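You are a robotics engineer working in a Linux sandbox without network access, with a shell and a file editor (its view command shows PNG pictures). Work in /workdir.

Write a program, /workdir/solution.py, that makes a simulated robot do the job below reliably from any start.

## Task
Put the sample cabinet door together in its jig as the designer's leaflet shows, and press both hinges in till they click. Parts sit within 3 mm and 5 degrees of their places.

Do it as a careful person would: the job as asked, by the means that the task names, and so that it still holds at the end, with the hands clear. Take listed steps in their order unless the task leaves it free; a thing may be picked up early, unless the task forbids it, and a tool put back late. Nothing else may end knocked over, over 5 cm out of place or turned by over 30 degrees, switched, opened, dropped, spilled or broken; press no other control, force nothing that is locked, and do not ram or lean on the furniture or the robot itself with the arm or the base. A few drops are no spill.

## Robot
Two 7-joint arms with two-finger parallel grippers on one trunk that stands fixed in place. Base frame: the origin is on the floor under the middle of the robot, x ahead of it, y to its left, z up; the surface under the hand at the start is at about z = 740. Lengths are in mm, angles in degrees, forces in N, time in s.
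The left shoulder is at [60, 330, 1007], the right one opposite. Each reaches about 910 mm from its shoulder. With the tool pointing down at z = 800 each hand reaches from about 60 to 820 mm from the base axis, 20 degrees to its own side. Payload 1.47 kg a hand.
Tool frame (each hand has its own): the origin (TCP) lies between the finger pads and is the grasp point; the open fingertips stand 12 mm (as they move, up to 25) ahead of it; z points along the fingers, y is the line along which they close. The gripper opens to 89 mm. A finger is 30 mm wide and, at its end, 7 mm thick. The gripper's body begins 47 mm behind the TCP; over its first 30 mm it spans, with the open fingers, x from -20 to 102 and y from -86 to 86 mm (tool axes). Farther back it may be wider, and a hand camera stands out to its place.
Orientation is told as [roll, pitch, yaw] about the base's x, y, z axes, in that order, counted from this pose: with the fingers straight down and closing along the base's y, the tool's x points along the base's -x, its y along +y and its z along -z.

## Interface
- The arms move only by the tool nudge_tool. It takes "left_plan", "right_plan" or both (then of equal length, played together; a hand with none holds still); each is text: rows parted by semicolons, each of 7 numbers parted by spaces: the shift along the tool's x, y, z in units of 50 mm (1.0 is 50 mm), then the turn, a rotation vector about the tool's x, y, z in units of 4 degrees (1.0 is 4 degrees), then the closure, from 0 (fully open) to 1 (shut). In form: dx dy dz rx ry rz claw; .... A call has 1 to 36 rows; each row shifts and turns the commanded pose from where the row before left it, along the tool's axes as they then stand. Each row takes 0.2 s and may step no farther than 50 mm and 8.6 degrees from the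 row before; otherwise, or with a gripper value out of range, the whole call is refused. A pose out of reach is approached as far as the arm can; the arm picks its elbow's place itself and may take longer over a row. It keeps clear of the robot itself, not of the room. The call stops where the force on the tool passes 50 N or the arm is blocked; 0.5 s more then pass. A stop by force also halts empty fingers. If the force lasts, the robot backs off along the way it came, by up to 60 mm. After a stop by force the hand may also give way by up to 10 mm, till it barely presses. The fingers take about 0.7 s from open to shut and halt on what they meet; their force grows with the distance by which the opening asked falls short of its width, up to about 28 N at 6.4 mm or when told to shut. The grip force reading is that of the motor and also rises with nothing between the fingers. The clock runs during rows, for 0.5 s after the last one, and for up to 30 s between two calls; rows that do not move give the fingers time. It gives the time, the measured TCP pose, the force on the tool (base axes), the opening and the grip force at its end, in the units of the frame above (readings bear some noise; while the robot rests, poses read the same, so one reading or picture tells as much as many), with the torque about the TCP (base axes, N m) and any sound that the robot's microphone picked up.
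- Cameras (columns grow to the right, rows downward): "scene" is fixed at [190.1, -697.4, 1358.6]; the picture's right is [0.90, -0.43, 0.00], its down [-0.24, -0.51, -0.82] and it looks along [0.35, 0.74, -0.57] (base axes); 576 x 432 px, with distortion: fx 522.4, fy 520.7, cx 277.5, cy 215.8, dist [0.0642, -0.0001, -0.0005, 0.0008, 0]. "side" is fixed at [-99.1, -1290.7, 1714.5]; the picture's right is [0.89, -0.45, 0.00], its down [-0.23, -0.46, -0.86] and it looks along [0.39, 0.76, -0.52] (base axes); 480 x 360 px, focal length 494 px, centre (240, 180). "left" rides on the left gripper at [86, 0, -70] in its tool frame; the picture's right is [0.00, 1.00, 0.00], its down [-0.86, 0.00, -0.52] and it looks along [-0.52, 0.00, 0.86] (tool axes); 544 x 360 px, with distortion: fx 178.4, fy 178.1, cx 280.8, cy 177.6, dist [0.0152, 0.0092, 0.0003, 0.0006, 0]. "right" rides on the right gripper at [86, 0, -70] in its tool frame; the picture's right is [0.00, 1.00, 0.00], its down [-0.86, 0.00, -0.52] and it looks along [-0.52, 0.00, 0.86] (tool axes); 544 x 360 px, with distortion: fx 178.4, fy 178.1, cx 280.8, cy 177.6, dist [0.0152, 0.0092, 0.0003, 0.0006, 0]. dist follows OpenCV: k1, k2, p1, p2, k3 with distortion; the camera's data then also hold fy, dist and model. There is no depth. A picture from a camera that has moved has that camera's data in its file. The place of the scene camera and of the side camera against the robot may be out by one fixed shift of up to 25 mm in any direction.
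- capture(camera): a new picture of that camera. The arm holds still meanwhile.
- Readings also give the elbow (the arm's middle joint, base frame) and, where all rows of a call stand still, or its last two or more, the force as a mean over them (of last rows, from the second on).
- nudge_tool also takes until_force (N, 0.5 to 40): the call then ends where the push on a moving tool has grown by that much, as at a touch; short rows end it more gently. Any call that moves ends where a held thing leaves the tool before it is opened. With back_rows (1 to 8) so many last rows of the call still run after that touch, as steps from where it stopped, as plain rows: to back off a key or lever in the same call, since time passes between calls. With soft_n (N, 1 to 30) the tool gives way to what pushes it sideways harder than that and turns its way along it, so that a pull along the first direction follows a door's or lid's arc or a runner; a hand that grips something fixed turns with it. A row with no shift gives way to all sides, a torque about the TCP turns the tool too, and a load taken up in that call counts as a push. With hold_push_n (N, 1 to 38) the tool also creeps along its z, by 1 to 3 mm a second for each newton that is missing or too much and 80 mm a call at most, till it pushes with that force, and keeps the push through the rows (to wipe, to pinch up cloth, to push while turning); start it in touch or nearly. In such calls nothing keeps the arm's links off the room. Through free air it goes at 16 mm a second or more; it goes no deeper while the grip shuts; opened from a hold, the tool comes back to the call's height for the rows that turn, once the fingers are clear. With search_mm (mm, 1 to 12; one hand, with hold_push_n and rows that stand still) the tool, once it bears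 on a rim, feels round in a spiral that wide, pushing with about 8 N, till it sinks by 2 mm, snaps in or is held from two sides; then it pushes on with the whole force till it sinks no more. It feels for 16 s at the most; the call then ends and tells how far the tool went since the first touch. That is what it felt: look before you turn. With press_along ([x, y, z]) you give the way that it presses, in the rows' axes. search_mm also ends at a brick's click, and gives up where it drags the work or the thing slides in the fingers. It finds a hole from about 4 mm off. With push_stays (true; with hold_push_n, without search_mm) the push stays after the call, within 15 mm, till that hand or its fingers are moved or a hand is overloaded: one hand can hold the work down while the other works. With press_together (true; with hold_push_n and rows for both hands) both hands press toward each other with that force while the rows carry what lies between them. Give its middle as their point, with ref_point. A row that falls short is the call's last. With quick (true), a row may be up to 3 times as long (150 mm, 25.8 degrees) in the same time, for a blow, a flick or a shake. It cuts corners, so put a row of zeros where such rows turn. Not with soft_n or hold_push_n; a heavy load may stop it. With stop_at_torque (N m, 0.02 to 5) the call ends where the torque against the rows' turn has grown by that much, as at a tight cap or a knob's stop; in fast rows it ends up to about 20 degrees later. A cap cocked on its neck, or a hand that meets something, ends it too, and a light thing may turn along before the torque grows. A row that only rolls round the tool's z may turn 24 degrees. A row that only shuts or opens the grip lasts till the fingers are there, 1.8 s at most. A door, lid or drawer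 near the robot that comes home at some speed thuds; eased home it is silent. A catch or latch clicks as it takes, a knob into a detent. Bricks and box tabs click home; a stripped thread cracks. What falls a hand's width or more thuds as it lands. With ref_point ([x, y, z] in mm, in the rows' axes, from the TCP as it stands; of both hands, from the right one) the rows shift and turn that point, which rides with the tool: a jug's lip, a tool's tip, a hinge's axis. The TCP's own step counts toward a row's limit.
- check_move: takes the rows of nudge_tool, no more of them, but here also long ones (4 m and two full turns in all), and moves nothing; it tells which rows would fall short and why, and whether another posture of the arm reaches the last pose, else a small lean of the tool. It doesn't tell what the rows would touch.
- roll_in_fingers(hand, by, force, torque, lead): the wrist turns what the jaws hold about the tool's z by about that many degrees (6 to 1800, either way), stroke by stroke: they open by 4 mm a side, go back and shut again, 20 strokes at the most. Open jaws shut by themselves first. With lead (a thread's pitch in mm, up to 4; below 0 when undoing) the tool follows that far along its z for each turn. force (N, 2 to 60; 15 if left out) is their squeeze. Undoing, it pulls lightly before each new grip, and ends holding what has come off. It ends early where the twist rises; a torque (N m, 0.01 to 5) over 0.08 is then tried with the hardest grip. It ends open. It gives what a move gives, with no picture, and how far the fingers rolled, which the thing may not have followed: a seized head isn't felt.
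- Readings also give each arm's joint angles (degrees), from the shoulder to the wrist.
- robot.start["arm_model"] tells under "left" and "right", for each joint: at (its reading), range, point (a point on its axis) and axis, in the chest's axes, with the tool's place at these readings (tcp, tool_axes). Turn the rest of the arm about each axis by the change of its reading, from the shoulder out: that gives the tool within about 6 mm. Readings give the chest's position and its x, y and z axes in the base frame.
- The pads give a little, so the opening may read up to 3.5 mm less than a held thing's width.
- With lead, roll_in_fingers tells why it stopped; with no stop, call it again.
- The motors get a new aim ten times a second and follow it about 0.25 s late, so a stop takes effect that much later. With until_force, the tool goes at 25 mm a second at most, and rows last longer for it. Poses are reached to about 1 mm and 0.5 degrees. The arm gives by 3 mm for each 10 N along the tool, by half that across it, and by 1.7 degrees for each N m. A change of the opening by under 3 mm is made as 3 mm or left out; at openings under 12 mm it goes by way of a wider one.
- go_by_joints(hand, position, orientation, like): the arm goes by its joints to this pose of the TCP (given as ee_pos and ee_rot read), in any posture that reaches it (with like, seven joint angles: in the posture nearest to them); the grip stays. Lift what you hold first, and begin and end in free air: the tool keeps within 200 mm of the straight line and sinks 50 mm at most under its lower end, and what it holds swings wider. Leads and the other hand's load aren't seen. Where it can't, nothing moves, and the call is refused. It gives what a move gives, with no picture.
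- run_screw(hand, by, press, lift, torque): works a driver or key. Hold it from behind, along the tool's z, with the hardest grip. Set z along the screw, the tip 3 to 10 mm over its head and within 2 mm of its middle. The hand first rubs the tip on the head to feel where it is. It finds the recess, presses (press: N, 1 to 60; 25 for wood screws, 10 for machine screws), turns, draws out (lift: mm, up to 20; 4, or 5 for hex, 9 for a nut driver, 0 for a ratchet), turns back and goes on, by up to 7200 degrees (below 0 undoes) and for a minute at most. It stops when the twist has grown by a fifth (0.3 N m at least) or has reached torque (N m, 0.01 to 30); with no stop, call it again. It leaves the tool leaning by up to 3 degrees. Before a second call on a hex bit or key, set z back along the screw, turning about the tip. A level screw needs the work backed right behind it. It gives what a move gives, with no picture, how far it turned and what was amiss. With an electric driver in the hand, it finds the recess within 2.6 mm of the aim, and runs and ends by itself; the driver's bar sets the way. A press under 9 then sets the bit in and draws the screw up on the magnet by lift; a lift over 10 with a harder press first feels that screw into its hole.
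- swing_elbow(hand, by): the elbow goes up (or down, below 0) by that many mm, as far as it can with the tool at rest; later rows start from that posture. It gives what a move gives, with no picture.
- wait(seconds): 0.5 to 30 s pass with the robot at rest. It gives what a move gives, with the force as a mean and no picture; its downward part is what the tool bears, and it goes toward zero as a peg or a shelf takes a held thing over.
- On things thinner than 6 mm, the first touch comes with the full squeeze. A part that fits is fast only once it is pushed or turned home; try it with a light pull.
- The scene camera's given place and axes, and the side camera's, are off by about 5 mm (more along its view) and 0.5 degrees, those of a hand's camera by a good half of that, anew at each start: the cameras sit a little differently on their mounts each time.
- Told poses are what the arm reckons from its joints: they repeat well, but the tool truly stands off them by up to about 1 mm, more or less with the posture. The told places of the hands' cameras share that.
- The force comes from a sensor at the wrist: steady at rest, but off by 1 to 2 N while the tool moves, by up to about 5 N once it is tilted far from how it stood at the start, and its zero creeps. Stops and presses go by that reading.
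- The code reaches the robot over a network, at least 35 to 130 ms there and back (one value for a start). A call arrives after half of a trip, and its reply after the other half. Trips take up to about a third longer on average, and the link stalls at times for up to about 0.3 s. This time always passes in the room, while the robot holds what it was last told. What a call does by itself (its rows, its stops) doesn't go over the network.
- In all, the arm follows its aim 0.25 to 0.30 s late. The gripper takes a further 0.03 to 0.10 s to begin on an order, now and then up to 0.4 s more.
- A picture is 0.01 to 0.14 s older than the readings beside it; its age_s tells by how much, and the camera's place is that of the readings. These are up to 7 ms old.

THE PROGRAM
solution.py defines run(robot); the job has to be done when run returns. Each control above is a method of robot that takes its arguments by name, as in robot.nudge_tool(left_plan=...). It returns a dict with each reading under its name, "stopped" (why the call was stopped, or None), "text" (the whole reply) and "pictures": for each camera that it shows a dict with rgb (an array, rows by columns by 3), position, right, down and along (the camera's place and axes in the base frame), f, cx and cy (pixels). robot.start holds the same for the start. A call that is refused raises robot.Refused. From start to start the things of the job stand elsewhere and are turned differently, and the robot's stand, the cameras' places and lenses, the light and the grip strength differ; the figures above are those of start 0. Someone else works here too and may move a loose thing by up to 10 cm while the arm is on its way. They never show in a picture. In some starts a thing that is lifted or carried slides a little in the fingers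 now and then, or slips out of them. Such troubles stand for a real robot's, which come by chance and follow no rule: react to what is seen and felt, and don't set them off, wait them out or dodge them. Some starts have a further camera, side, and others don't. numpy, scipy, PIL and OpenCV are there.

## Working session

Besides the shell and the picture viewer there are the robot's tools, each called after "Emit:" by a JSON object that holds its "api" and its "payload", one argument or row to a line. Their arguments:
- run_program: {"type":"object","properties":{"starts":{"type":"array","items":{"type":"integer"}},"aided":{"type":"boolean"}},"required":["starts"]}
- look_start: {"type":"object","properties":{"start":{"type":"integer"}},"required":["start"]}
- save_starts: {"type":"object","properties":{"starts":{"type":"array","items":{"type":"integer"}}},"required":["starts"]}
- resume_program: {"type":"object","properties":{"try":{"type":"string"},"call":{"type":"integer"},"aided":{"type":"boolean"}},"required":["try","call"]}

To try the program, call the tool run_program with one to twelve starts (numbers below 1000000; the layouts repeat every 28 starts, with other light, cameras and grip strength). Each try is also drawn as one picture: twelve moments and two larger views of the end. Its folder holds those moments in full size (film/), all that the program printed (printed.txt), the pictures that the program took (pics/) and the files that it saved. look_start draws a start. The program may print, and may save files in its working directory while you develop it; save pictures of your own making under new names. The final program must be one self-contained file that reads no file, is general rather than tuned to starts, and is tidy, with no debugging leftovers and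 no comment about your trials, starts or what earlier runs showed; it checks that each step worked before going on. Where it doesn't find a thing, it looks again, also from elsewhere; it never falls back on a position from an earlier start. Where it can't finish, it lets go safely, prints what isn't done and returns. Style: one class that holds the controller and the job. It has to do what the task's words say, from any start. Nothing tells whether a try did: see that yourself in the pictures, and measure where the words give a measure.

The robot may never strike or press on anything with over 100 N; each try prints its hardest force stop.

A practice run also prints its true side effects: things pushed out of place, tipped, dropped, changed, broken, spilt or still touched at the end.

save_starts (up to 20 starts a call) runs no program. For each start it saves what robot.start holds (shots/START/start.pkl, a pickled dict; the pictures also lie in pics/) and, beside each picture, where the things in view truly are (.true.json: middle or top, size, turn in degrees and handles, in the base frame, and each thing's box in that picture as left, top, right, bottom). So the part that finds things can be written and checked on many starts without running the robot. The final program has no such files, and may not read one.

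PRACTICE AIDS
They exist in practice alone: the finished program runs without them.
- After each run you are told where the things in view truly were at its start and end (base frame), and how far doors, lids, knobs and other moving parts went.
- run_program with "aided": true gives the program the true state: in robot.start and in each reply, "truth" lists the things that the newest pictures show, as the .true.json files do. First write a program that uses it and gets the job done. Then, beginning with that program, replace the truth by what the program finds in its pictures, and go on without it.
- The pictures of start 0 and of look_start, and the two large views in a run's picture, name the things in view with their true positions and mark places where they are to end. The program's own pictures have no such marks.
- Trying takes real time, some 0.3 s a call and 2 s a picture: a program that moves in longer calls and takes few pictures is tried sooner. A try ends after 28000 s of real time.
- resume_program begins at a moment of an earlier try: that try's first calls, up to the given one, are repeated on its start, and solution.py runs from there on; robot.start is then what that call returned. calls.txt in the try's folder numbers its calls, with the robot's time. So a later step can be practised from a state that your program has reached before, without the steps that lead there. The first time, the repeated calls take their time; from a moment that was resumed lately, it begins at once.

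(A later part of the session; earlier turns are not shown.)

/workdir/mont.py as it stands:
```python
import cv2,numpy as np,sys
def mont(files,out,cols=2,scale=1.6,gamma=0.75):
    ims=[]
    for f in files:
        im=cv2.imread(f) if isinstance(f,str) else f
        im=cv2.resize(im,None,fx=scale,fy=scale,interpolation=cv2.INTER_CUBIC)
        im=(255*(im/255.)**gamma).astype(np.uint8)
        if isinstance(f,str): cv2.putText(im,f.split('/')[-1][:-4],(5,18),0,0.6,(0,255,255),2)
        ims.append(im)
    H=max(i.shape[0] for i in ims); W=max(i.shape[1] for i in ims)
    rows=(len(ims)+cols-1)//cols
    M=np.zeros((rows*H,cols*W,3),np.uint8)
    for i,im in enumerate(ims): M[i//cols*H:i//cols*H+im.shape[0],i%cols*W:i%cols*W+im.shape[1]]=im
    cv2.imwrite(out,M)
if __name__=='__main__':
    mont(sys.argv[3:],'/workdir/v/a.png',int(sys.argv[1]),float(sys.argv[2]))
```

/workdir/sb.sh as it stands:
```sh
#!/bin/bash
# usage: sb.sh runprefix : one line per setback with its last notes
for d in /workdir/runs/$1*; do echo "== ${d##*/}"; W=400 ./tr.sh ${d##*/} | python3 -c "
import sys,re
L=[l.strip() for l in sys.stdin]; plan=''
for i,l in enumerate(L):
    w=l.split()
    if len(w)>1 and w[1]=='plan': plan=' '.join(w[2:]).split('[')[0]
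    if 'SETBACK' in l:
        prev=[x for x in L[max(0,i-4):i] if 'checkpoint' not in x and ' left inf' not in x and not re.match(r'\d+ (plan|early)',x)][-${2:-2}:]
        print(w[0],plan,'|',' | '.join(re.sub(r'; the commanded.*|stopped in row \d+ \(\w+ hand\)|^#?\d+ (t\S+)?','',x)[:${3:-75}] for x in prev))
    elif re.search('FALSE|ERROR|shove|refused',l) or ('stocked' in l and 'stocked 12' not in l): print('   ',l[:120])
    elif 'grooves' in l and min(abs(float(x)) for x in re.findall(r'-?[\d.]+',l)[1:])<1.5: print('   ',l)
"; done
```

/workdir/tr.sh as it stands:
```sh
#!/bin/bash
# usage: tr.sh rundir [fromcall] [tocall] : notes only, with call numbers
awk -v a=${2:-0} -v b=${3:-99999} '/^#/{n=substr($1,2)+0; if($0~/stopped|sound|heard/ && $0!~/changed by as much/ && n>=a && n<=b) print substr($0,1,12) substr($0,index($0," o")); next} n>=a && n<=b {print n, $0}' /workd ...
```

Emit:
{"api": "run_program", "payload": {
  "starts": [70,73,74,78,81,82,83,56],
  "aided": true
}}

```text
start 70: the program ran to its end; ended at 1148 s after 705 calls; force stops 0; side effects: none; picture: runs/044_start70/film.png
truly, at the start (base frame, mm): end rail middle [448.0, -182.0, 760.0], turned -170.0 degrees; middle rail middle [803.0, -170.0, 760.0], turned -155.0 degrees; end rail middle [665.0, -273.0, 760.0], turned 175.0 degrees; beadboard slat middle [485.0, 280.0, 769.0], turned -90.0 degrees; beadboard slat middle [593.0, 280.0, 769.0], turned -90.0 degrees; beadboard slat middle [755.0, 280.0, 769.0], turned -90.0 degrees; beadboard slat middle [539.0, 280.0, 769.0], turned -90.0 degrees; beadboard slat middle [647.0, 280.0, 769.0], turned -90.0 degrees; beadboard slat middle [701.0, 280.0, 769.0], turned -90.0 degrees; hinge stile middle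 [495.0, -30.0, 771.0], turned -89.0 degrees; barrel hinge middle [725.0, -391.0, 756.0], turned 47.0 degrees; barrel hinge middle [578.0, -410.0, 756.0], turned 34.0 degrees; knob stile middle [600.0, -30.0, 771.0], turned -90.0 degrees; door kit board middle [625.0, -30.0, 756.0], turned -90.0 degrees
truly, at the end (base frame, mm): end rail middle [615.0, -208.0, 847.0], turned 90.0 degrees; middle rail middle [615.0, -30.0, 847.0], turned 90.0 degrees; end rail middle [615.0, 147.0, 847.0], turned -90.0 degrees; beadboard slat middle [615.0, 59.0, 886.0], turned -90.0 degrees; beadboard slat middle [615.0, 58.0, 806.0], turned -90.0 degrees; beadboard slat middle [615.0, 58.0, 846.0], turned -90.0 degrees; beadboard slat middle [615.0, -118.0, 846.0], turned -90.0 degrees; beadboard slat middle [615.0, -120.0, 886.0], turned -90.0 degrees; beadboard slat middle [615.0, -118.0, 806.0], turned -90.0 degrees; hinge stile middle [615.0, -30.0, 923.0], turned -90.0 degrees; barrel hinge middle [615.0, 100.0, 947.0], turned 169.0 degrees; barrel hinge middle [615.0, -160.0, 947.0], turned 35.0 degrees
truly, parts that move: drink can ring pull turns from 0 (shut) to 100 (open) degrees: -0 at the start, -0 to -0 on the way, -0 at the end
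The door is assembled.

start 73: the program ran to its end; ended at 4604 s after 1690 calls; force stops 0; side effects: none; picture: runs/044_start73/film.png
truly, at the start (base frame, mm): end rail middle [512.0, -323.0, 760.0], turned 101.0 degrees; middle rail middle [757.0, -102.0, 768.0], turned 140.0 degrees; end rail middle [786.0, -326.0, 760.0], turned 102.0 degrees; beadboard slat middle [535.0, 330.0, 769.0], turned -90.0 degrees; beadboard slat middle [643.0, 330.0, 769.0], turned -90.0 degrees; beadboard slat middle [805.0, 330.0, 769.0], turned -90.0 degrees; beadboard slat middle [589.0, 330.0, 769.0], turned -90.0 degrees; beadboard slat middle [697.0, 330.0, 769.0], turned -90.0 degrees; beadboard slat middle [751.0, 330.0, 769.0], turned -90.0 degrees; hinge stile middle [545.0, 20.0, 771.0], turned -89.0 degrees; barrel hinge middle [757.0, -140.0, 756.0], turned -14.0 degrees; barrel hinge middle [589.0, -285.0, 756.0], turned 179.0 degrees
truly, at the end (base frame, mm): end rail middle [669.0, -158.0, 847.0], turned 90.0 degrees; middle rail middle [670.0, 20.0, 847.0], turned 90.0 degrees; end rail middle [671.0, 198.0, 847.0], turned -90.0 degrees; beadboard slat middle [559.0, -6.0, 753.0], turned -86.0 degrees; beadboard slat middle [670.0, 110.0, 806.0], turned -90.0 degrees; beadboard slat middle [670.0, 108.0, 846.0], turned -90.0 degrees; beadboard slat middle [604.0, -8.0, 757.0], turned 102.0 degrees; beadboard slat middle [670.0, -68.0, 846.0], turned -90.0 degrees; beadboard slat middle [670.0, -70.0, 806.0], turned 90.0 degrees; hinge stile middle [509.0, 70.0, 771.0], turned -90.0 degrees; barrel hinge middle [758.0, -140.0, 756.0], turned 166.0 degrees; barrel hinge middle [590.0, -285.0, 756.0], turned 179.0 degrees
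truly, parts that move: drink can ring pull turns from 0 (shut) to 100 (open) degrees: -0 at the start, -0 to -0 on the way, -0 at the end
Not in place: the teal slat of row 3, the cream slat of row 3, the hinge stile, the left hinge, the right hinge

start 74: the program ran to its end; ended at 1132 s after 652 calls; force stops 0; side effects: none; picture: runs/044_start74/film.png
truly, at the start (base frame, mm): end rail middle [435.0, -175.0, 795.0], turned -96.0 degrees; middle rail middle [571.0, -221.0, 760.0], turned 163.0 degrees; end rail middle [666.0, -413.0, 756.0], turned -148.0 degrees; beadboard slat middle [385.0, 330.0, 769.0], turned -90.0 degrees; beadboard slat middle [493.0, 330.0, 769.0], turned -90.0 degrees; beadboard slat middle [655.0, 330.0, 769.0], turned -90.0 degrees; beadboard slat middle [439.0, 330.0, 769.0], turned -90.0 degrees; beadboard slat middle [547.0, 330.0, 769.0], turned -90.0 degrees; beadboard slat middle [601.0, 330.0, 769.0], turned -90.0 degrees; hinge stile middle [395.0, 20.0, 771.0], turned -89.0 degrees; barrel hinge middle [475.0, -263.0, 756.0], turned -164.0 degrees; barrel hinge middle [610.0, -397.0, 747.0], turned 140.0 degrees; knob stile middle [500.0, 20.0, 771.0], turned -90.0 degrees; door kit board middle [525.0, 20.0, 756.0], turned -90.0 degrees
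truly, at the end (base frame, mm): end rail middle [516.0, 196.0, 847.0], turned -90.0 degrees; middle rail middle [516.0, 19.0, 847.0], turned 90.0 degrees; end rail middle [515.0, -159.0, 847.0], turned 90.0 degrees; beadboard slat middle [516.0, 108.0, 886.0], turned -90.0 degrees; beadboard slat middle [515.0, 107.0, 806.0], turned -90.0 degrees; beadboard slat middle [516.0, 108.0, 846.0], turned -90.0 degrees; beadboard slat middle [515.0, -69.0, 886.0], turned -90.0 degrees; beadboard slat middle [516.0, -70.0, 846.0], turned -90.0 degrees; beadboard slat middle [515.0, -71.0, 806.0], turned -90.0 degrees; hinge stile middle [516.0, 19.0, 923.0], turned -90.0 degrees; barrel hinge middle [516.0, -111.0, 947.0], turned -169.0 degrees; barrel hinge middle [516.0, 149.0, 947.0], turned -174.0 degrees; drink can ring pull middle [553.0, -623.0, 1024.0], turned to -0.0 degrees (shut 0.0, open 100.0)
truly, parts that move: drink can ring pull turns from 0 (shut) to 100 (open) degrees: -0 at the start, -0 to -0 on the way, -0 at the end
The door is assembled.

start 78: the program ran to its end; ended at 1383 s after 845 calls; force stops 0; side effects: none; picture: runs/044_start78/film.png
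truly, at the start (base frame, mm): end rail middle [615.0, -404.0, 760.0], turned 7.0 degrees; middle rail middle [591.0, -171.0, 771.0], turned 18.0 degrees; end rail middle [687.0, -182.0, 760.0], turned 168.0 degrees; beadboard slat middle [385.0, 280.0, 769.0], turned -90.0 degrees; beadboard slat middle [493.0, 280.0, 769.0], turned -90.0 degrees; beadboard slat middle [655.0, 280.0, 769.0], turned -90.0 degrees; beadboard slat middle [439.0, 280.0, 769.0], turned -90.0 degrees; beadboard slat middle [547.0, 280.0, 769.0], turned -90.0 degrees; beadboard slat middle [601.0, 280.0, 769.0], turned -90.0 degrees; hinge stile middle [395.0, -30.0, 771.0], turned -89.0 degrees; barrel hinge middle [636.0, -108.0, 756.0], turned -114.0 degrees; barrel hinge middle [286.0, -284.0, 747.0], turned -174.0 degrees; knob stile middle [500.0, -30.0, 771.0], turned -90.0 degrees; door kit board middle [525.0, -30.0, 756.0], turned -90.0 degrees
truly, at the end (base frame, mm): end rail middle [515.0, -208.0, 847.0], turned 90.0 degrees; middle rail middle [516.0, -30.0, 847.0], turned -90.0 degrees; end rail middle [516.0, 147.0, 847.0], turned -90.0 degrees; beadboard slat middle [516.0, 58.0, 886.0], turned -90.0 degrees; beadboard slat middle [516.0, 59.0, 846.0], turned -90.0 degrees; beadboard slat middle [515.0, 58.0, 806.0], turned -90.0 degrees; beadboard slat middle [515.0, -120.0, 886.0], turned -90.0 degrees; beadboard slat middle [516.0, -118.0, 846.0], turned -90.0 degrees; beadboard slat middle [515.0, -118.0, 806.0], turned -90.0 degrees; hinge stile middle [516.0, -31.0, 923.0], turned -90.0 degrees; barrel hinge middle [515.0, 99.0, 947.0], turned 169.0 degrees; barrel hinge middle [516.0, -161.0, 947.0], turned -131.0 degrees
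truly, parts that move: drink can ring pull turns from 0 (shut) to 100 (open) degrees: -0 at the start, -0 to -0 on the way, -0 at the end
The door is assembled.

start 81: the program ran to its end; ended at 3800 s after 1888 calls; force stops 19, the hardest at 188 N; side effects: sd stile tipped; sd rail on the floor; sd slat on the floor; sd slat on the floor; sd top on the floor; sd hinge on the floor; picture: runs/044_start81/film.png
truly, at the start (base frame, mm): end rail middle [698.0, -188.0, 760.0], turned -36.0 degrees; middle rail middle [760.0, -203.0, 760.0], turned 166.0 degrees; end rail middle [689.0, -65.0, 760.0], turned 52.0 degrees; beadboard slat middle [485.0, 280.0, 769.0], turned -90.0 degrees; beadboard slat middle [593.0, 280.0, 769.0], turned -90.0 degrees; beadboard slat middle [755.0, 280.0, 769.0], turned -90.0 degrees; beadboard slat middle [539.0, 280.0, 769.0], turned -90.0 degrees; beadboard slat middle [647.0, 280.0, 769.0], turned -90.0 degrees; beadboard slat middle [701.0, 280.0, 769.0], turned -90.0 degrees; hinge stile middle [476.0, -59.0, 771.0], turned -83.0 degrees; barrel hinge middle [615.0, -409.0, 756.0], turned 93.0 degrees; barrel hinge middle [641.0, -323.0, 756.0], turned 133.0 degrees; knob stile middle [600.0, -30.0, 771.0], turned -90.0 degrees; door kit board middle [625.0, -30.0, 756.0], turned -90.0 degrees
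truly, at the end (base frame, mm): end rail middle [142.0, 347.0, 11.0], turned -151.0 degrees; middle rail middle [422.0, 90.0, 764.0], turned 106.0 degrees; end rail middle [453.0, -128.0, 760.0], turned 45.0 degrees; beadboard slat middle [104.0, 226.0, 20.0], turned 160.0 degrees; beadboard slat middle [469.0, 198.0, 762.0], turned -100.0 degrees; beadboard slat middle [326.0, 177.0, 4.0], turned -153.0 degrees; beadboard slat middle [638.0, -37.0, 753.0], turned 74.0 degrees; beadboard slat middle [573.0, 80.0, 767.0], turned 65.0 degrees; beadboard slat middle [432.0, 7.0, 762.0], turned -115.0 degrees; hinge stile middle [-138.0, 292.0, 11.0], turned 57.0 degrees; barrel hinge middle [452.0, -34.0, 756.0], turned 152.0 degrees; barrel hinge middle [-188.0, 170.0, 11.0], turned 57.0 degrees
truly, parts that move: drink can ring pull turns from 0 (shut) to 100 (open) degrees: -0 at the start, -0 to -0 on the way, -0 at the end
Not in place: the middle rail, the left end rail, the right end rail, the teal slat of row 1, the cream slat of row 1, the teal slat of row 2, the cream slat of row 2, the teal slat of row 3, the cream slat of row 3, the hinge stile, the left hinge, the right hinge

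start 82: the program ran to its end; ended at 2013 s after 1138 calls; force stops 0; side effects: none; picture: runs/044_start82/film.png
truly, at the start (base frame, mm): end rail middle [590.0, -393.0, 767.0], turned -78.0 degrees; middle rail middle [389.0, -169.0, 759.0], turned -156.0 degrees; end rail middle [615.0, -428.0, 812.0], turned 10.0 degrees; beadboard slat middle [435.0, 280.0, 769.0], turned -90.0 degrees; beadboard slat middle [543.0, 280.0, 769.0], turned -90.0 degrees; beadboard slat middle [705.0, 280.0, 769.0], turned -90.0 degrees; beadboard slat middle [489.0, 280.0, 769.0], turned -90.0 degrees; beadboard slat middle [597.0, 280.0, 769.0], turned -90.0 degrees; beadboard slat middle [651.0, 280.0, 769.0], turned -90.0 degrees; hinge stile middle [445.0, -30.0, 771.0], turned -89.0 degrees; barrel hinge middle [685.0, -237.0, 756.0], turned -162.0 degrees; barrel hinge middle [593.0, -282.0, 756.0], turned 121.0 degrees; knob stile middle [550.0, -30.0, 771.0], turned -90.0 degrees; door kit board middle [575.0, -30.0, 756.0], turned -90.0 degrees
truly, at the end (base frame, mm): end rail middle [566.0, 147.0, 847.0], turned -90.0 degrees; middle rail middle [566.0, -30.0, 847.0], turned 90.0 degrees; end rail middle [565.0, -208.0, 847.0], turned 90.0 degrees; beadboard slat middle [566.0, 58.0, 846.0], turned 90.0 degrees; beadboard slat middle [566.0, 58.0, 886.0], turned -90.0 degrees; beadboard slat middle [566.0, 59.0, 806.0], turned -90.0 degrees; beadboard slat middle [565.0, -119.0, 886.0], turned 90.0 degrees; beadboard slat middle [565.0, -120.0, 846.0], turned -90.0 degrees; beadboard slat middle [565.0, -119.0, 806.0], turned -90.0 degrees; hinge stile middle [565.0, -30.0, 923.0], turned -90.0 degrees; barrel hinge middle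 [565.0, -160.0, 947.0], turned -126.0 degrees; barrel hinge middle [566.0, 100.0, 947.0], turned -150.0 degrees
truly, parts that move: drink can ring pull turns from 0 (shut) to 100 (open) degrees: -0 at the start, -0 to -0 on the way, -0 at the end
The door is assembled.

start 83: the program ran to its end; ended at 1325 s after 808 calls; force stops 0; side effects: none; picture: runs/044_start83/film.png
truly, at the start (base frame, mm): end rail middle [712.0, -21.0, 760.0], turned -22.0 degrees; middle rail middle [679.0, -206.0, 760.0], turned 167.0 degrees; end rail middle [602.0, -316.0, 780.0], turned -18.0 degrees; beadboard slat middle [485.0, 280.0, 769.0], turned -90.0 degrees; beadboard slat middle [593.0, 280.0, 769.0], turned -90.0 degrees; beadboard slat middle [755.0, 280.0, 769.0], turned -90.0 degrees; beadboard slat middle [539.0, 280.0, 769.0], turned -90.0 degrees; beadboard slat middle [647.0, 280.0, 769.0], turned -90.0 degrees; beadboard slat middle [701.0, 280.0, 769.0], turned -90.0 degrees; hinge stile middle [522.0, -17.0, 771.0], turned -87.0 degrees; barrel hinge middle [650.0, -381.0, 756.0], turned 40.0 degrees; barrel hinge middle [432.0, -105.0, 751.0], turned 174.0 degrees; knob stile middle [600.0, -30.0, 771.0], turned -90.0 degrees; door kit board middle [625.0, -30.0, 756.0], turned -90.0 degrees
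truly, at the end (base frame, mm): end rail middle [615.0, 147.0, 847.0], turned -90.0 degrees; middle rail middle [616.0, -30.0, 847.0], turned 90.0 degrees; end rail middle [615.0, -207.0, 847.0], turned 89.0 degrees; beadboard slat middle [615.0, 58.0, 806.0], turned -90.0 degrees; beadboard slat middle [615.0, 58.0, 886.0], turned 90.0 degrees; beadboard slat middle [615.0, 58.0, 846.0], turned -90.0 degrees; beadboard slat middle [616.0, -119.0, 886.0], turned 90.0 degrees; beadboard slat middle [615.0, -118.0, 806.0], turned 90.0 degrees; beadboard slat middle [616.0, -119.0, 846.0], turned 90.0 degrees; hinge stile middle [616.0, -30.0, 923.0], turned -90.0 degrees; barrel hinge middle [616.0, -160.0, 947.0], turned -170.0 degrees; barrel hinge middle [616.0, 100.0, 947.0], turned 141.0 degrees
The door is assembled.

start 56: the program ran to its end; ended at 4837 s after 1864 calls; force stops 0; side effects: none; picture: runs/044_start56/film.png
truly, at the start (base frame, mm): end rail middle [760.0, -153.0, 760.0], turned 153.0 degrees; middle rail middle [749.0, -63.0, 760.0], turned 85.0 degrees; end rail middle [570.0, -304.0, 760.0], turned -171.0 degrees; beadboard slat middle [485.0, 330.0, 769.0], turned -90.0 degrees; beadboard slat middle [593.0, 330.0, 769.0], turned -90.0 degrees; beadboard slat middle [755.0, 330.0, 769.0], turned -90.0 degrees; beadboard slat middle [539.0, 330.0, 769.0], turned -90.0 degrees; beadboard slat middle [647.0, 330.0, 769.0], turned -90.0 degrees; beadboard slat middle [701.0, 330.0, 769.0], turned -90.0 degrees; hinge stile middle [480.0, -7.0, 771.0], turned -99.0 degrees; barrel hinge middle [677.0, -102.0, 756.0], turned -145.0 degrees; barrel hinge middle [662.0, -266.0, 756.0], turned 55.0 degrees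; knob stile middle [600.0, 20.0, 771.0], turned -90.0 degrees; door kit board middle [625.0, 20.0, 756.0], turned -90.0 degrees
truly, at the end (base frame, mm): end rail middle [616.0, 197.0, 847.0], turned -90.0 degrees; middle rail middle [616.0, 20.0, 847.0], turned -90.0 degrees; end rail middle [616.0, -158.0, 847.0], turned 90.0 degrees; beadboard slat middle [525.0, 150.0, 753.0], turned -80.0 degrees; beadboard slat middle [616.0, 108.0, 806.0], turned -90.0 degrees; beadboard slat middle [669.0, 144.0, 764.0], turned -84.0 degrees; beadboard slat middle [540.0, 330.0, 769.0], turned -90.0 degrees; beadboard slat middle [616.0, -70.0, 846.0], turned -90.0 degrees; beadboard slat middle [616.0, -68.0, 806.0], turned -90.0 degrees; hinge stile middle [456.0, 0.0, 771.0], turned -90.0 degrees; barrel hinge middle [678.0, -103.0, 756.0], turned -72.0 degrees; barrel hinge middle [663.0, -267.0, 756.0], turned -62.0 degrees
truly, parts that move: drink can ring pull turns from 0 (shut) to 100 (open) degrees: -0 at the start, -0 to -0 on the way, -0 at the end
Not in place: the teal slat of row 2, the teal slat of row 3, the cream slat of row 3, the hinge stile, the left hinge, the right hinge
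```

```bash
cd /workdir; ./sb.sh 044_start81 2 70 | cut -c1-230 | head -24; grep -n "passed\|50 N\|blocked" runs/044_start81/trace.txt | head -4 | cut -c1-330
```

```text
== 044_start81
66 right rail the right end rail 2.98  | pick 0 0.94 [0.18 -0.26 0.63] -0.04 | INJECT drop rail [87. -150. 89.]
123 right rail the middle rail 2.88  | pick 0 0.95 [0.13 -0.28 -0.1 ] -0.01 | INJECT drop rail [200. -245. 104.]
262 right rail the middle rail 17.89  | pick 0 0.93 [0.06 0.03 0.57] -0.02 | INJECT drop rail [71. -33. 126.]
545 right hinge the left hinge 3.48  | pick 40.00 0.88 [-0.4 -0.61 0. ] 0.41 | pick 0 0.45 [-0.41 -0.53 0. ] 0.06
703 right hinge the right hinge 3.32  | grip1 0.70 [-0.93 -0.07 -1.2 -0. -0.35 -0. ] T[-1. -0. -0.] tilt 1/1 | sight 0.13 86 [0.03 0.02 0. ] -0.00
    750 FALSE rail [615. -143. 848.] 16.38
    750 stocked 10 15s
    790 FALSE rail [615. -143. 848.] 16.38
    790 stocked 10 19s
790  | FALSE rail [615. -143. 848.] 16.38 | stocked 10 19s
    831 FALSE slat [613. 135. 894.] 14.97
    831 FALSE slat [614. -43. 864.] 21.16
    831 FALSE slat [620. 131. 841.] 10.25
    831 FALSE slat [616. 130. 827.] 20.74
    831 stocked 7 40s
    874 FALSE slat [613. -54. 867.] 18.93
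    874 stocked 4 36s
874  | stocked 4 36s | pressed inf
    911 FALSE slat [613. -56. 868.] 18.11
    911 stocked 4 38s
    954 stocked 3 40s
954  | stocked 3 40s | pressed inf
    989 FALSE slat [611. -47. 889.] 7.68
1190:#836 t1555/2745 go_by left  p[421.6, 409.2, 935.9] F[0.6, -0.4, -0.5] M[0.03, 0.06, 0.04] o88.7 [-16 -29   7 155  -8  38  75] dq 28 stopped (left hand): the force on the tool passed its limit at 50 N (the readings are from after the stop); the commanded pose is now the measured one
1191:#837 t1557/2747 go_by left  p[601.4, 411.1, 922.5] F[0.6, -0.2, 0.3] M[-0.02, 0.1, 0.04] o88.7 [-10   4   2 131  -9  18  59] dq 12 stopped (left hand): the force on the tool passed its limit at 68 N (the readings are from after the stop); the commanded pose is now the measured one
1193:#839 t1560/2750 go_by left  p[666.2, 415.9, 980.8] F[0.8, -0.6, 0.3] M[0.03, 0.13, 0.06] o88.7 [ -8  13   1 106  -7  41  52] dq 11 stopped (left hand): the force on the tool passed its limit at 50 N (the readings are from after the stop); the commanded pose is now the measured one
1715:#1266 t2454/4136 go_by left  p[459.5, 424.8, 947.8] F[0.3, -0.5, -0.2] M[0.03, 0.05, 0.0] o88.7 [-25  -9  12 130   2  60 131] dq 4 stopped (left hand): the force on the tool passed its limit at 188 N (the readings are from after the stop); the commanded pose is now the measured one
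```

```bash
cd /workdir && W=220 ./tr.sh 044_start81 520 835 | grep -v "early\|checkpoint\|feel" | cut -c1-200 | head -70
```

```text
526 left 1.35
529 seated 1.00
533 examine -1 0.80 [-0.35 0. ]
535 examine 1 0.78 [-0.35 0.69]
539 examine -1 0.74 [-1.15 0.69]
539 plan right hinge the left hinge 3.48 [2.41 0.14 0.92] 5 14.00 [1. -0. 0. -21.06 -0. 16. ] [-1.15 0.69]
543 pick 40.00 0.88 [-0.4 -0.61 0. ] 0.41
545 pick 0 0.45 [-0.41 -0.53 0. ] 0.06
545 left inf
545 SETBACK
590 jig moved [0.18 0.14 -0.14 -0. -0. -0. ] [0.68 0.68]
590 in seat the left hinge 0.00
590 in seat the right hinge 0.00
590 stock [('hinge', ([614., -410., 756.]), ([0.92, -1. ])), ('hinge', ([742., -355., 756.]), ([0., 0.]))]
590 stocked 12 1s
595 examine -1 0.90 [-1. 0.]
599 examine 1 0.87 [-1. 1.]
599 plan right hinge the left hinge 3.33 [1.99 0.08 1.27] 5 14.00 [1. -0. 0. -21.06 -0. 13.33] [-1. 1.]
603 pick 40.00 0.86 [0.41 -0.7 -0. ] -0.95
605 pick 0 0.91 [0.51 -1.08 0. ] -0.91
614 grip1 0.70 [2.55 0.01 0.26 0. 1.71 -0. ] T[-1. 0.1 1.3] tilt 0/2
614 sight 1.00 99 [-1.16 0.49 0.1 ] -0.01
616 grip1 0.70 [2.8 -0.04 -0.1 0. 5.2 -0. ] T[-1.9 -0.3 1.3] tilt 0/5
619 grip2 0.97 [-0.35 -0.02 3.3 0. 0.74 0. ] T[1.7 -0.4 -2. ] tilt 0/1
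619 sight 0.99 197 [-1.28 0.54 0.36] 0.00
625 left -0.63
636 press 9.35 [0. 0. 0.]
637 press 6.85 [0.2 -0.3 0.2]
638 press 4.35 [0.4 -0.3 0.3]
639 press 1.45 [-0.2 -0.6 0.1]
640 press 1.35 [-0.4 -0.1 3.7]
641 press 1.25 [-0.8 -0.2 7.7]
642 press 1.25 [-1. -0.1 11. ]
643 press 1.05 [-1.1 0.2 14.8]
#644 t1170/2 o0.0 heard: snap
644 press 0.25 [-1.5 1.5 17.8]
645 pressed 0.25
645 plan right hinge None 7.86 [1.22 0.03 6.6 ] 0.00 32.00 [-1. 0. -0. 20.65 -8. -0. ] [0.92 -1. ]
651 pick 40.00 0.91 [0.02 0.64 -0. ] 0.51
653 pick 0 0.85 [0.02 0.72 -0. ] 0.47
659 grip1 0.79 [-5.14 -5.42 0.38 0. -0.02 -0.02] T[-4.4 2.6 4.2] tilt 90/90
667 grip2 0.79 [-6.06 -6.19 0.06 -0.02 -0.02 -0.02] T[-5.1 3. 5.2] tilt 90/90
669 grip1 0.71 [-4.26 -4. 0.02 -0.01 -0.01 -0.01] T[-8.3 4.7 9.5] tilt 90/90
674 grip2 0.64 [-2.33 -1.87 0.04 -0.01 -0. -0.02] T[-6.6 3.6 8.3] tilt 90/90
677 left -4.04
680 staged 0.71
680 plan right hinge the right hinge 3.32 [1.99 0.07 1.25] 5 14.00 [-1. -0. -0. 21.06 -0. -13.33] [0.92 -1. ]
683 pick 40.00 0.83 [-4.21 1.14 0. ] -0.20
685 pick 0 0.93 [-4.6 0.24 0. ] -0.51
693 grip1 0.70 [-0.93 -0.07 -1.2 -0. -0.35 -0. ] T[-1. -0. -0.] tilt 1/1
693 sight 0.13 86 [0.03 0.02 0. ] -0.00
693 left inf
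703 SETBACK
750 jig moved [-0.01 64.3 0.19 -0. 0. -0. ] [0.35 0.71]
750 in seat the hinge stile 0.56
750 stock [('hinge', ([477., -63., 756.]), ([0., 0.]))]
750 FALSE rail [615. -143. 848.] 16.38
750 stocked 10 15s
790 in seat the hinge stile 0.50
790 stock [('hinge', ([478., -62., 756.]), ([0., 0.]))]
790 FALSE rail [615. -143. 848.] 16.38
790 stocked 10 19s
790 plan
790 SETBACK
831 jig moved [-0.42 -0.03 -0.07 0. -0. 0. ] [0.72 0.72]
831 in seat the middle rail 0.05
831 in seat the left end rail 0.15
831 in seat the right end rail 0.57
831 stock [('hinge stile', ([615., 38., 938.]), ([0., 0.])), ('slat', ([613., 135., 894.]), ([0.59, 0.01])), ('slat', ([614., -43., 864.]), ([0. , 0.82])), ('slat', ([620., 131., 841.]), ([0.58, 0.05]
831 FALSE slat [613. 135. 894.] 14.97
```

```bash
cd /workdir && sed -n '/^#680 /,/^#706 /p' runs/044_start81/trace.txt | cut -c1-210; python3 mont.py 2 0.7 runs/044_start81/n683_pick.jpg runs/044_start81/n685_pick.jpg runs/044_start81/n693_sight.jpg runs/044_start81/n619_sight.jpg
```

```text
#680 capture right
   > staged 0.71
== checkpoint 680 ['the right hinge']
   > plan right hinge the right hinge 3.32 [1.99 0.07 1.25] 5 14.00 [ -1.    -0.    -0.    21.06  -0.   -13.33] [ 0.92 -1.  ]
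#681 t1247/2283 nudge right  p[485.2, -64.8, 812.8] F[-0.3, 0.1, 0.0] M[-0.02, -0.03, 0.02] o26.5
#682 t1250/2286 go_by right  p[488.6, -50.1, 857.1] F[-0.2, 0.1, -0.1] M[-0.02, -0.01, 0.02] o26.5 [ 36  16  -4 116   2  48 -28] dq 3
#683 capture right
   > pick 40.00 0.83 [-4.21  1.14  0.  ] -0.20
#684 t1253/2290 nudge right {'until_force': 6} p[484.9, -48.9, 817.0] F[-0.1, 0.2, 0.3] M[-0.02, 0.0, 0.02] o26.5
#685 capture right
   > pick 0 0.93 [-4.6   0.24  0.  ] -0.51
#686 t1256/2293 nudge right {'until_force': 6} p[484.1, -49.9, 777.5] F[-0.2, 0.3, 0.6] M[-0.04, -0.01, 0.03] o26.5
#687 t1257/2295 nudge right  p[484.1, -49.9, 777.5] F[-0.1, 0.5, 0.5] M[-0.07, 0.0, 0.03] o13.6
#688 t1260/2301 nudge right {'until_force': 12} p[484.0, -49.8, 837.9] F[-0.2, 0.3, -0.4] M[-0.03, -0.01, 0.02] o13.6
#689 t1263/2307 go_by right  p[488.0, -7.7, 872.5] F[-0.1, 0.0, 0.0] M[-0.01, 0.04, 0.03] o13.6 [ 48   9 -11 132  10  17 -25] dq 2
#690 t1264/2310 go_by right  p[486.0, -15.4, 923.0] F[-0.3, -0.2, -0.2] M[0.0, 0.04, 0.02] o13.6 [ 63   1 -22 146  23 -10 -26] dq 4
#691 t1266/2313 go_by right  p[536.2, -245.9, 973.5] F[-0.2, 0.2, -0.1] M[-0.03, 0.07, 0.03] o13.6 [ 76   3 -46 157  43 -49 -20] dq 0
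#692 t1269/2322 go_by right  p[594.0, -170.3, 1008.1] F[-0.7, -13.5, 3.7] M[-0.38, 0.09, -0.17] o13.9 [100  96 -93 149  -6 -48  99] dq 88
#693 capture right
   > grip1 0.70 [-0.93 -0.07 -1.2  -0.   -0.35 -0.  ] T[-1. -0. -0.] tilt 1/1
   > sight 0.13 86 [0.03 0.02 0.  ] -0.00
   > left inf
#694 t1273/2336 go_by right  p[549.7, -108.9, 1072.5] F[-1.0, -6.2, 1.6] M[-0.24, 0.15, -0.1] o13.9 [  94   83 -105  147  -20  -76   87] dq 7
#695 t1274/2342 go_by right  p[614.5, -298.1, 972.4] F[-0.6, 0.0, 0.1] M[-0.02, 0.08, 0.07] o13.6 [ 86  61 -92 147 -22 -42  66] dq 5
#696 t1276/2345 go_by right  p[561.5, -411.5, 854.4] F[-0.8, 0.4, 0.1] M[-0.01, -0.04, 0.07] o13.6 [ 76  44 -81 146 -30 -10  54] dq 1
#697 t1278/2348 go_by right  p[465.2, -442.9, 798.7] F[-0.3, 0.1, -0.6] M[-0.04, -0.05, 0.06] o13.6 [ 68  24 -70 145 -36  24  39] dq 0
#698 t1279/2351 go_by right  p[381.5, -454.9, 829.8] F[-0.3, 0.7, -0.5] M[-0.08, -0.04, 0.08] o13.6 [ 55   4 -56 144 -42  58  24] dq 3
#699 t1281/2355 go_by right  p[470.1, -276.5, 826.7] F[-0.3, 0.1, -0.5] M[-0.03, -0.04, 0.05] o13.6 [ 43  10 -26 131 -22  51  -1] dq 1
#700 t1283/2357 go_by right  p[484.3, -50.6, 836.7] F[-0.3, 0.1, -0.3] M[-0.02, -0.02, 0.02] o13.6 [ 34  17   0 118   0  44 -26] dq 0
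#701 t1290/2368 nudge right {'until_force': 3} p[484.6, -51.0, 777.8] F[-0.1, 0.5, 0.6] M[-0.04, -0.02, 0.03] o13.6 stopped in row 32 (right hand): the force on the tool changed by as much as was asked; the com
#702 t1292/2371 nudge right  p[485.2, -49.8, 777.8] F[-0.2, 0.3, 0.5] M[-0.04, -0.01, 0.03] o25.5
#703 t1294/2373 nudge right {'until_force': 6} p[484.2, -49.8, 817.3] F[-0.5, 0.1, 0.1] M[0.0, -0.06, 0.02] o25.5
   > SETBACK
#704 t1300/2379 nudge right {'until_force': 6} p[484.5, -49.8, 961.7] F[-0.2, 0.5, 0.3] M[-0.06, -0.01, 0.01] o25.5
#705 t1302/2381 nudge right  p[484.6, -49.8, 961.6] F[-0.2, 0.5, 0.4] M[-0.06, -0.01, 0.01] o88.4
#706 t1303/2383 go_by right  p[484.2, -49.2, 1022.3] F[-0.4, 1.0, 0.0] M[-0.11, -0.05, 0.01] o88.4 [ 32   6   2 101   0  73 -26] dq 0
```

View /workdir/v/a.png

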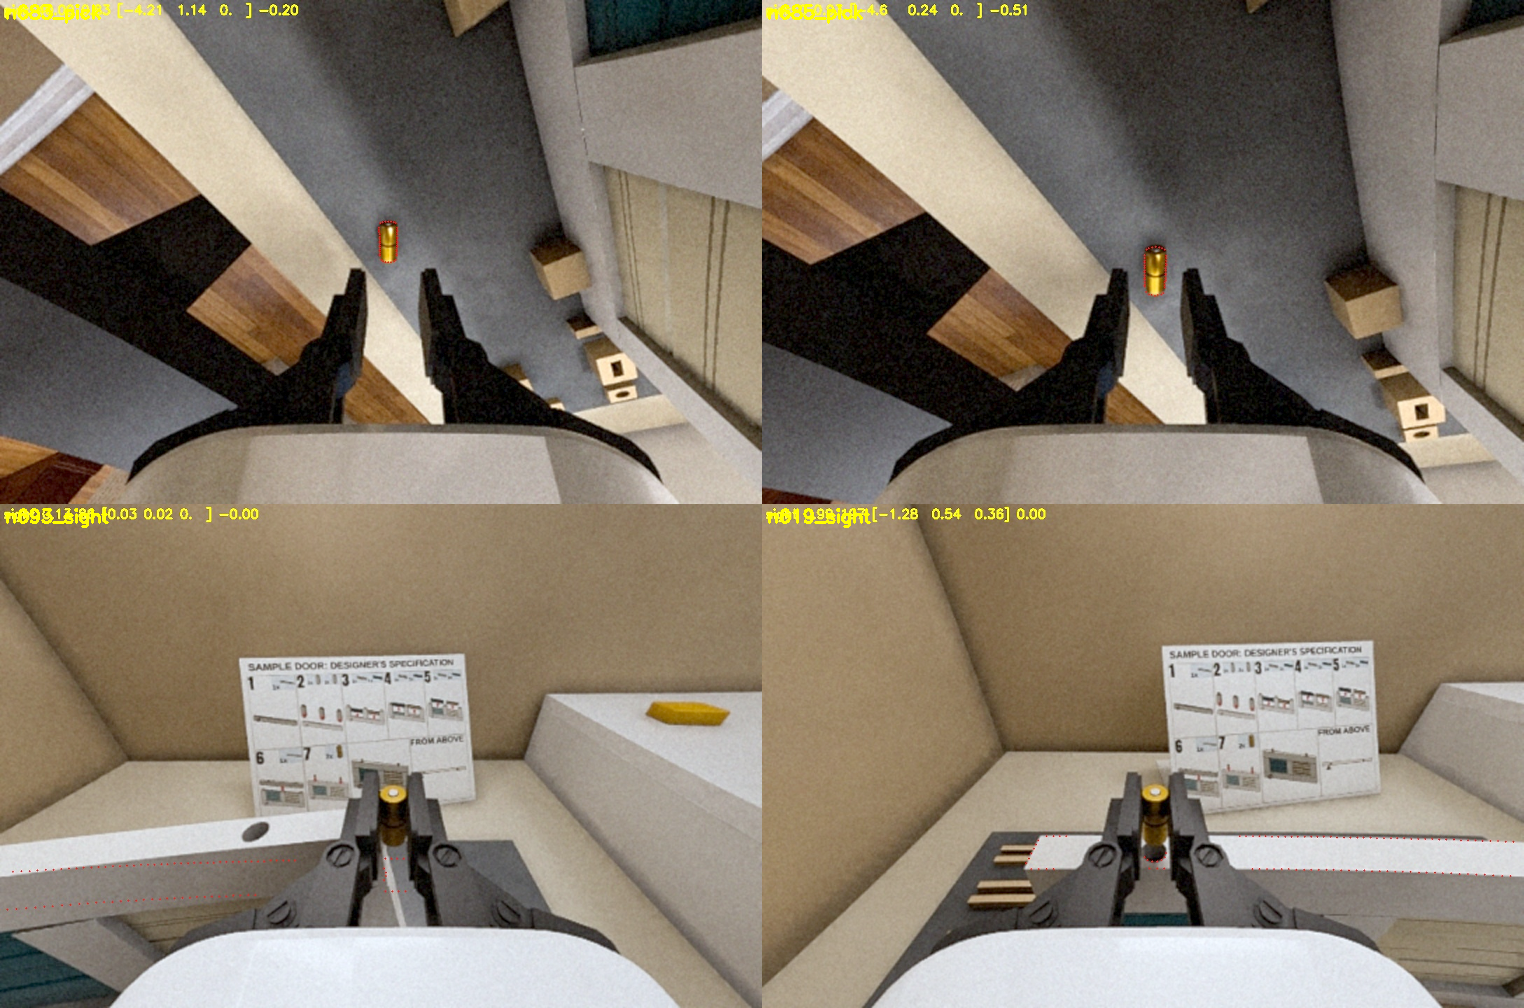

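```bash
cd /workdir && cat runs/0{28,29,35,36,40,44}_*/trace.txt | grep -o "dq [0-9]*" | awk '{b=$2<5?"0-4":$2<10?"5-9":$2<15?"10-14":$2<25?"15-24":$2<45?"25-44":"45+"; c[b]++} END{for(k in c)print k,c[k]}' | sort -n; for d in runs/0{28,29,35,36,40,44}_*; do grep -B1 -E "dq (2[5-9]|[3-9][0-9]|[0-9]{3})$" $d/trace.txt | grep -E "dq (2[5-9]|[3-9][0-9]|[0-9]{3})$" | sed -E "s/t[0-9]+\/[0-9]+ go_by//; s/M\[[^]]*\]//; s/^/${d#runs/} /" ; done | cut -c1-150 | grep -v "044_start81 #[0-9]\{4\}" | head -40; cat src/c_arm.py | sed -n 47,144p
```

```text
0-4 10494
5-9 650
10-14 121
15-24 9
25-44 11
45+ 12
028_start44 #868  right  p[594.7, -160.6, 1003.4] F[1.2, -0.5, -1.0]  o13.7 [100  96 -92 148  -5 -48  99] dq 87
029_start51 #502  right  p[593.2, -110.2, 1005.1] F[-0.2, -0.3, -0.7]  o13.7 [ 50  30 -12 133  42 -73  -7] dq 30
029_start52 #452  right  p[657.0, -82.0, 998.0] F[0.1, -0.7, -0.3]  o13.6 [ 23  34  14 121  32 -65 -16] dq 53
029_start54 #591  right  p[143.9, -418.5, 1489.6] F[-0.2, -0.3, 0.7]  o88.8 [-44 -53 -21  86  38 101  49] dq 67
035_start59 #44  right  p[600.1, -30.3, 949.7] F[-3.3, -0.3, 0.0]  o45.0 [110 106 -93 132 -21 -24 124] dq 133
035_start63 #778  right  p[-205.9, -154.3, 1577.8] F[0.8, 0.6, 0.6]  o88.8 [-31 -45 -29  68 153 137  34] dq 57
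035_start65 #457  right  p[36.1, -320.9, 1430.0] F[-0.8, -0.8, -0.5]  o88.8 [-24 -60 -29  84  46 128  54] dq 58
035_start65 #544  right  p[337.9, -370.8, 1299.4] F[0.1, -1.1, 0.5]  o88.8 [  1 -45 -10 107   5  90  61] dq 25
035_start77 #354  right  p[242.4, -212.0, 1486.9] F[4.0, 0.7, -0.9]  o88.7 [  81  -37    9   80  121  -78 -105] dq 142
040_start105 #560  right  p[594.1, -61.0, 1004.7] F[-0.6, 1.4, -1.1]  o14.0 [-71 -83  97 138  17 -30  71] dq 127
044_start73 #318  right  p[200.9, 8.5, 1578.2] F[-0.7, 0.5, 0.6]  o88.9 [ 11   1  15  37  72 105  39] dq 32
044_start81 #692  right  p[594.0, -170.3, 1008.1] F[-0.7, -13.5, 3.7]  o13.9 [100  96 -93 149  -6 -48  99] dq 88
044_start83 #467  left  p[483.4, 59.5, 1390.3] F[0.6, 1.0, 0.6]  o88.9 [ 33   0   5  58 -11  88  91] dq 25
def arm_model(told, chest, mirrored):
    axes = unit(told["axis"])
    cross = np.swapaxes(np.cross(axes[:, None], np.eye(3)), 1, 2)
    left, _, right = np.linalg.svd(np.transpose(told["tool_axes"]))
    arm = SimpleNamespace(
        at=np.array(told["at"]), range=np.array(told["range"]), axes=axes, cross=cross,
        points=np.add(told["point"], chest), tool=pose(np.add(told["tcp"], chest), left @ right),
        sign=-1.0 if mirrored else 1.0, ball_links=LINK_BALLS[:, 0].astype(int))
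    upright = link_frames(arm, np.zeros((1, 7)))[0, arm.ball_links]
    middles = arm.points[0] + LINK_BALLS[:, 1:4] * (1, arm.sign, 1)
    arm.balls = np.einsum("bij,bj->bi", inverse(upright), np.c_[middles, np.ones(len(middles))])
    return arm


def link_frames(arm, joints):
    """For each posture, how the base and each of the seven links has moved from the told one."""
    angles = np.radians(joints - arm.at)[..., None, None]
    rotations = (np.eye(3) + np.sin(angles) * arm.cross
                 + (1 - np.cos(angles)) * (arm.cross @ arm.cross))
    frames = np.tile(np.eye(4), (len(joints), 8, 1, 1))
    frames[:, 1:, :3, :3] = rotations
    frames[:, 1:, :3, 3] = arm.points - np.einsum("njab,jb->nja", rotations, arm.points)
    for link in range(2, 8):
        frames[:, link] = frames[:, link - 1] @ frames[:, link]
    return frames


def tool_poses(arm, joints):
    return link_frames(arm, joints)[:, 7] @ arm.tool


def link_balls(arm, joints):
    frames = link_frames(arm, joints)[:, arm.ball_links, :3]
    return np.einsum("nbij,bj->nbi", frames, arm.balls)


def tool_and_jacobian(arm, joints):
    """The tool's poses and their Jacobians, with 300 mm counted as one radian."""
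    frames = link_frames(arm, joints)
    tool = frames[:, 7] @ arm.tool
    axes = np.einsum("njab,jb->nja", frames[:, :7, :3, :3], arm.axes)
    points = np.einsum("njab,jb->nja", frames[:, :7, :3, :3], arm.points) + frames[:, :7, :3, 3]
    linear = np.cross(axes, tool[:, None, :3, 3] - points) / 300
    return tool, np.swapaxes(np.concatenate([linear, axes], 2), 1, 2)


def solve_joints(arm, targets, seeds, rounds=45):
    """Damped least squares from each seed to its target: the postures, and which arrived."""
    joints = np.array(seeds, float)
    arrived = np.zeros(len(joints), bool)
    for _ in range(rounds):
        busy = np.flatnonzero(~arrived)
        if not len(busy):
            break
        tool, jacobian = tool_and_jacobian(arm, joints[busy])
        goal = targets[busy]
        error = np.c_[(goal[:, :3, 3] - tool[:, :3, 3]) / 300, Rotation.from_matrix(
            goal[:, :3, :3] @ np.swapaxes(tool[:, :3, :3], 1, 2)).as_rotvec()]
        arrived[busy] = np.linalg.norm(error, axis=1) < 1e-3
        transposed = np.swapaxes(jacobian, 1, 2)
        step = (transposed @ np.linalg.solve(jacobian @ transposed + 1e-3 * np.eye(6),
                                             error[..., None]))[..., 0]
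        step *= np.minimum(1, 0.4 / np.abs(step).max(1, keepdims=True).clip(1e-9))
        joints[busy] = np.clip(joints[busy] + np.degrees(step),
                               arm.range[:, 0] + 6, arm.range[:, 1] - 6)
    return joints, arrived


def within_reach(arm, targets):
    """A quick test: whether the wrist could lie within the arm's length of the shoulder."""
    along = targets[:, :3, 2]
    offset = targets[:, :3, 3] - WRIST_LENGTH * along - arm.points[0]
    ahead = np.einsum("ni,ni->n", offset, along)
    aside = np.linalg.norm(offset - ahead[:, None] * along, axis=1)
    return np.hypot(ahead, aside - WRIST_OFFSET) < ARM_REACH - 4


def posture_seeds(arm, targets):
    """Elbow-up postures to start from, several for each target."""
    wrist = targets[:, :3, 3] - WRIST_LENGTH * targets[:, :3, 2] - arm.points[0]
    heading = arm.sign * np.degrees(np.arctan2(wrist[:, 1], wrist[:, 0]))
    shapes = np.array([(-0.7 * elbow, 25, elbow, 100, roll, bend, 0) for elbow in (0, -35, 35)
                       for roll, bend in ((0, 60), (0, -35), (105, 70), (-105, 70))], float)
    seeds = np.tile(shapes, (len(targets), 1, 1))
    seeds[..., 0] += heading[:, None]
    tools = tool_poses(arm, seeds.reshape(-1, 7)).reshape(len(targets), -1, 4, 4)
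    left = np.swapaxes(tools[..., :3, :3], -1, -2) @ targets[:, None, :3, :3]
    roll = np.arctan2(left[..., 1, 0] - left[..., 0, 1], left[..., 0, 0] + left[..., 1, 1])
    seeds[..., 6] = np.clip(arm.sign * np.degrees(roll), -160, 160)
    return seeds


def posture_cost(arm, joints):
    """Small for postures far from the joints' ends and from singularities, elbow up."""
    spare = np.minimum(joints - arm.range[:, 0], arm.range[:, 1] - joints)
    weakest = np.linalg.svd(tool_and_jacobian(arm, joints)[1], compute_uv=False)[:, -1]
    return ((((28 - spare).clip(0) / 12) ** 2).sum(1) + ((0.2 - weakest).clip(0) / 0.08) ** 2
            + (joints[:, 2] / 50) ** 2)
```

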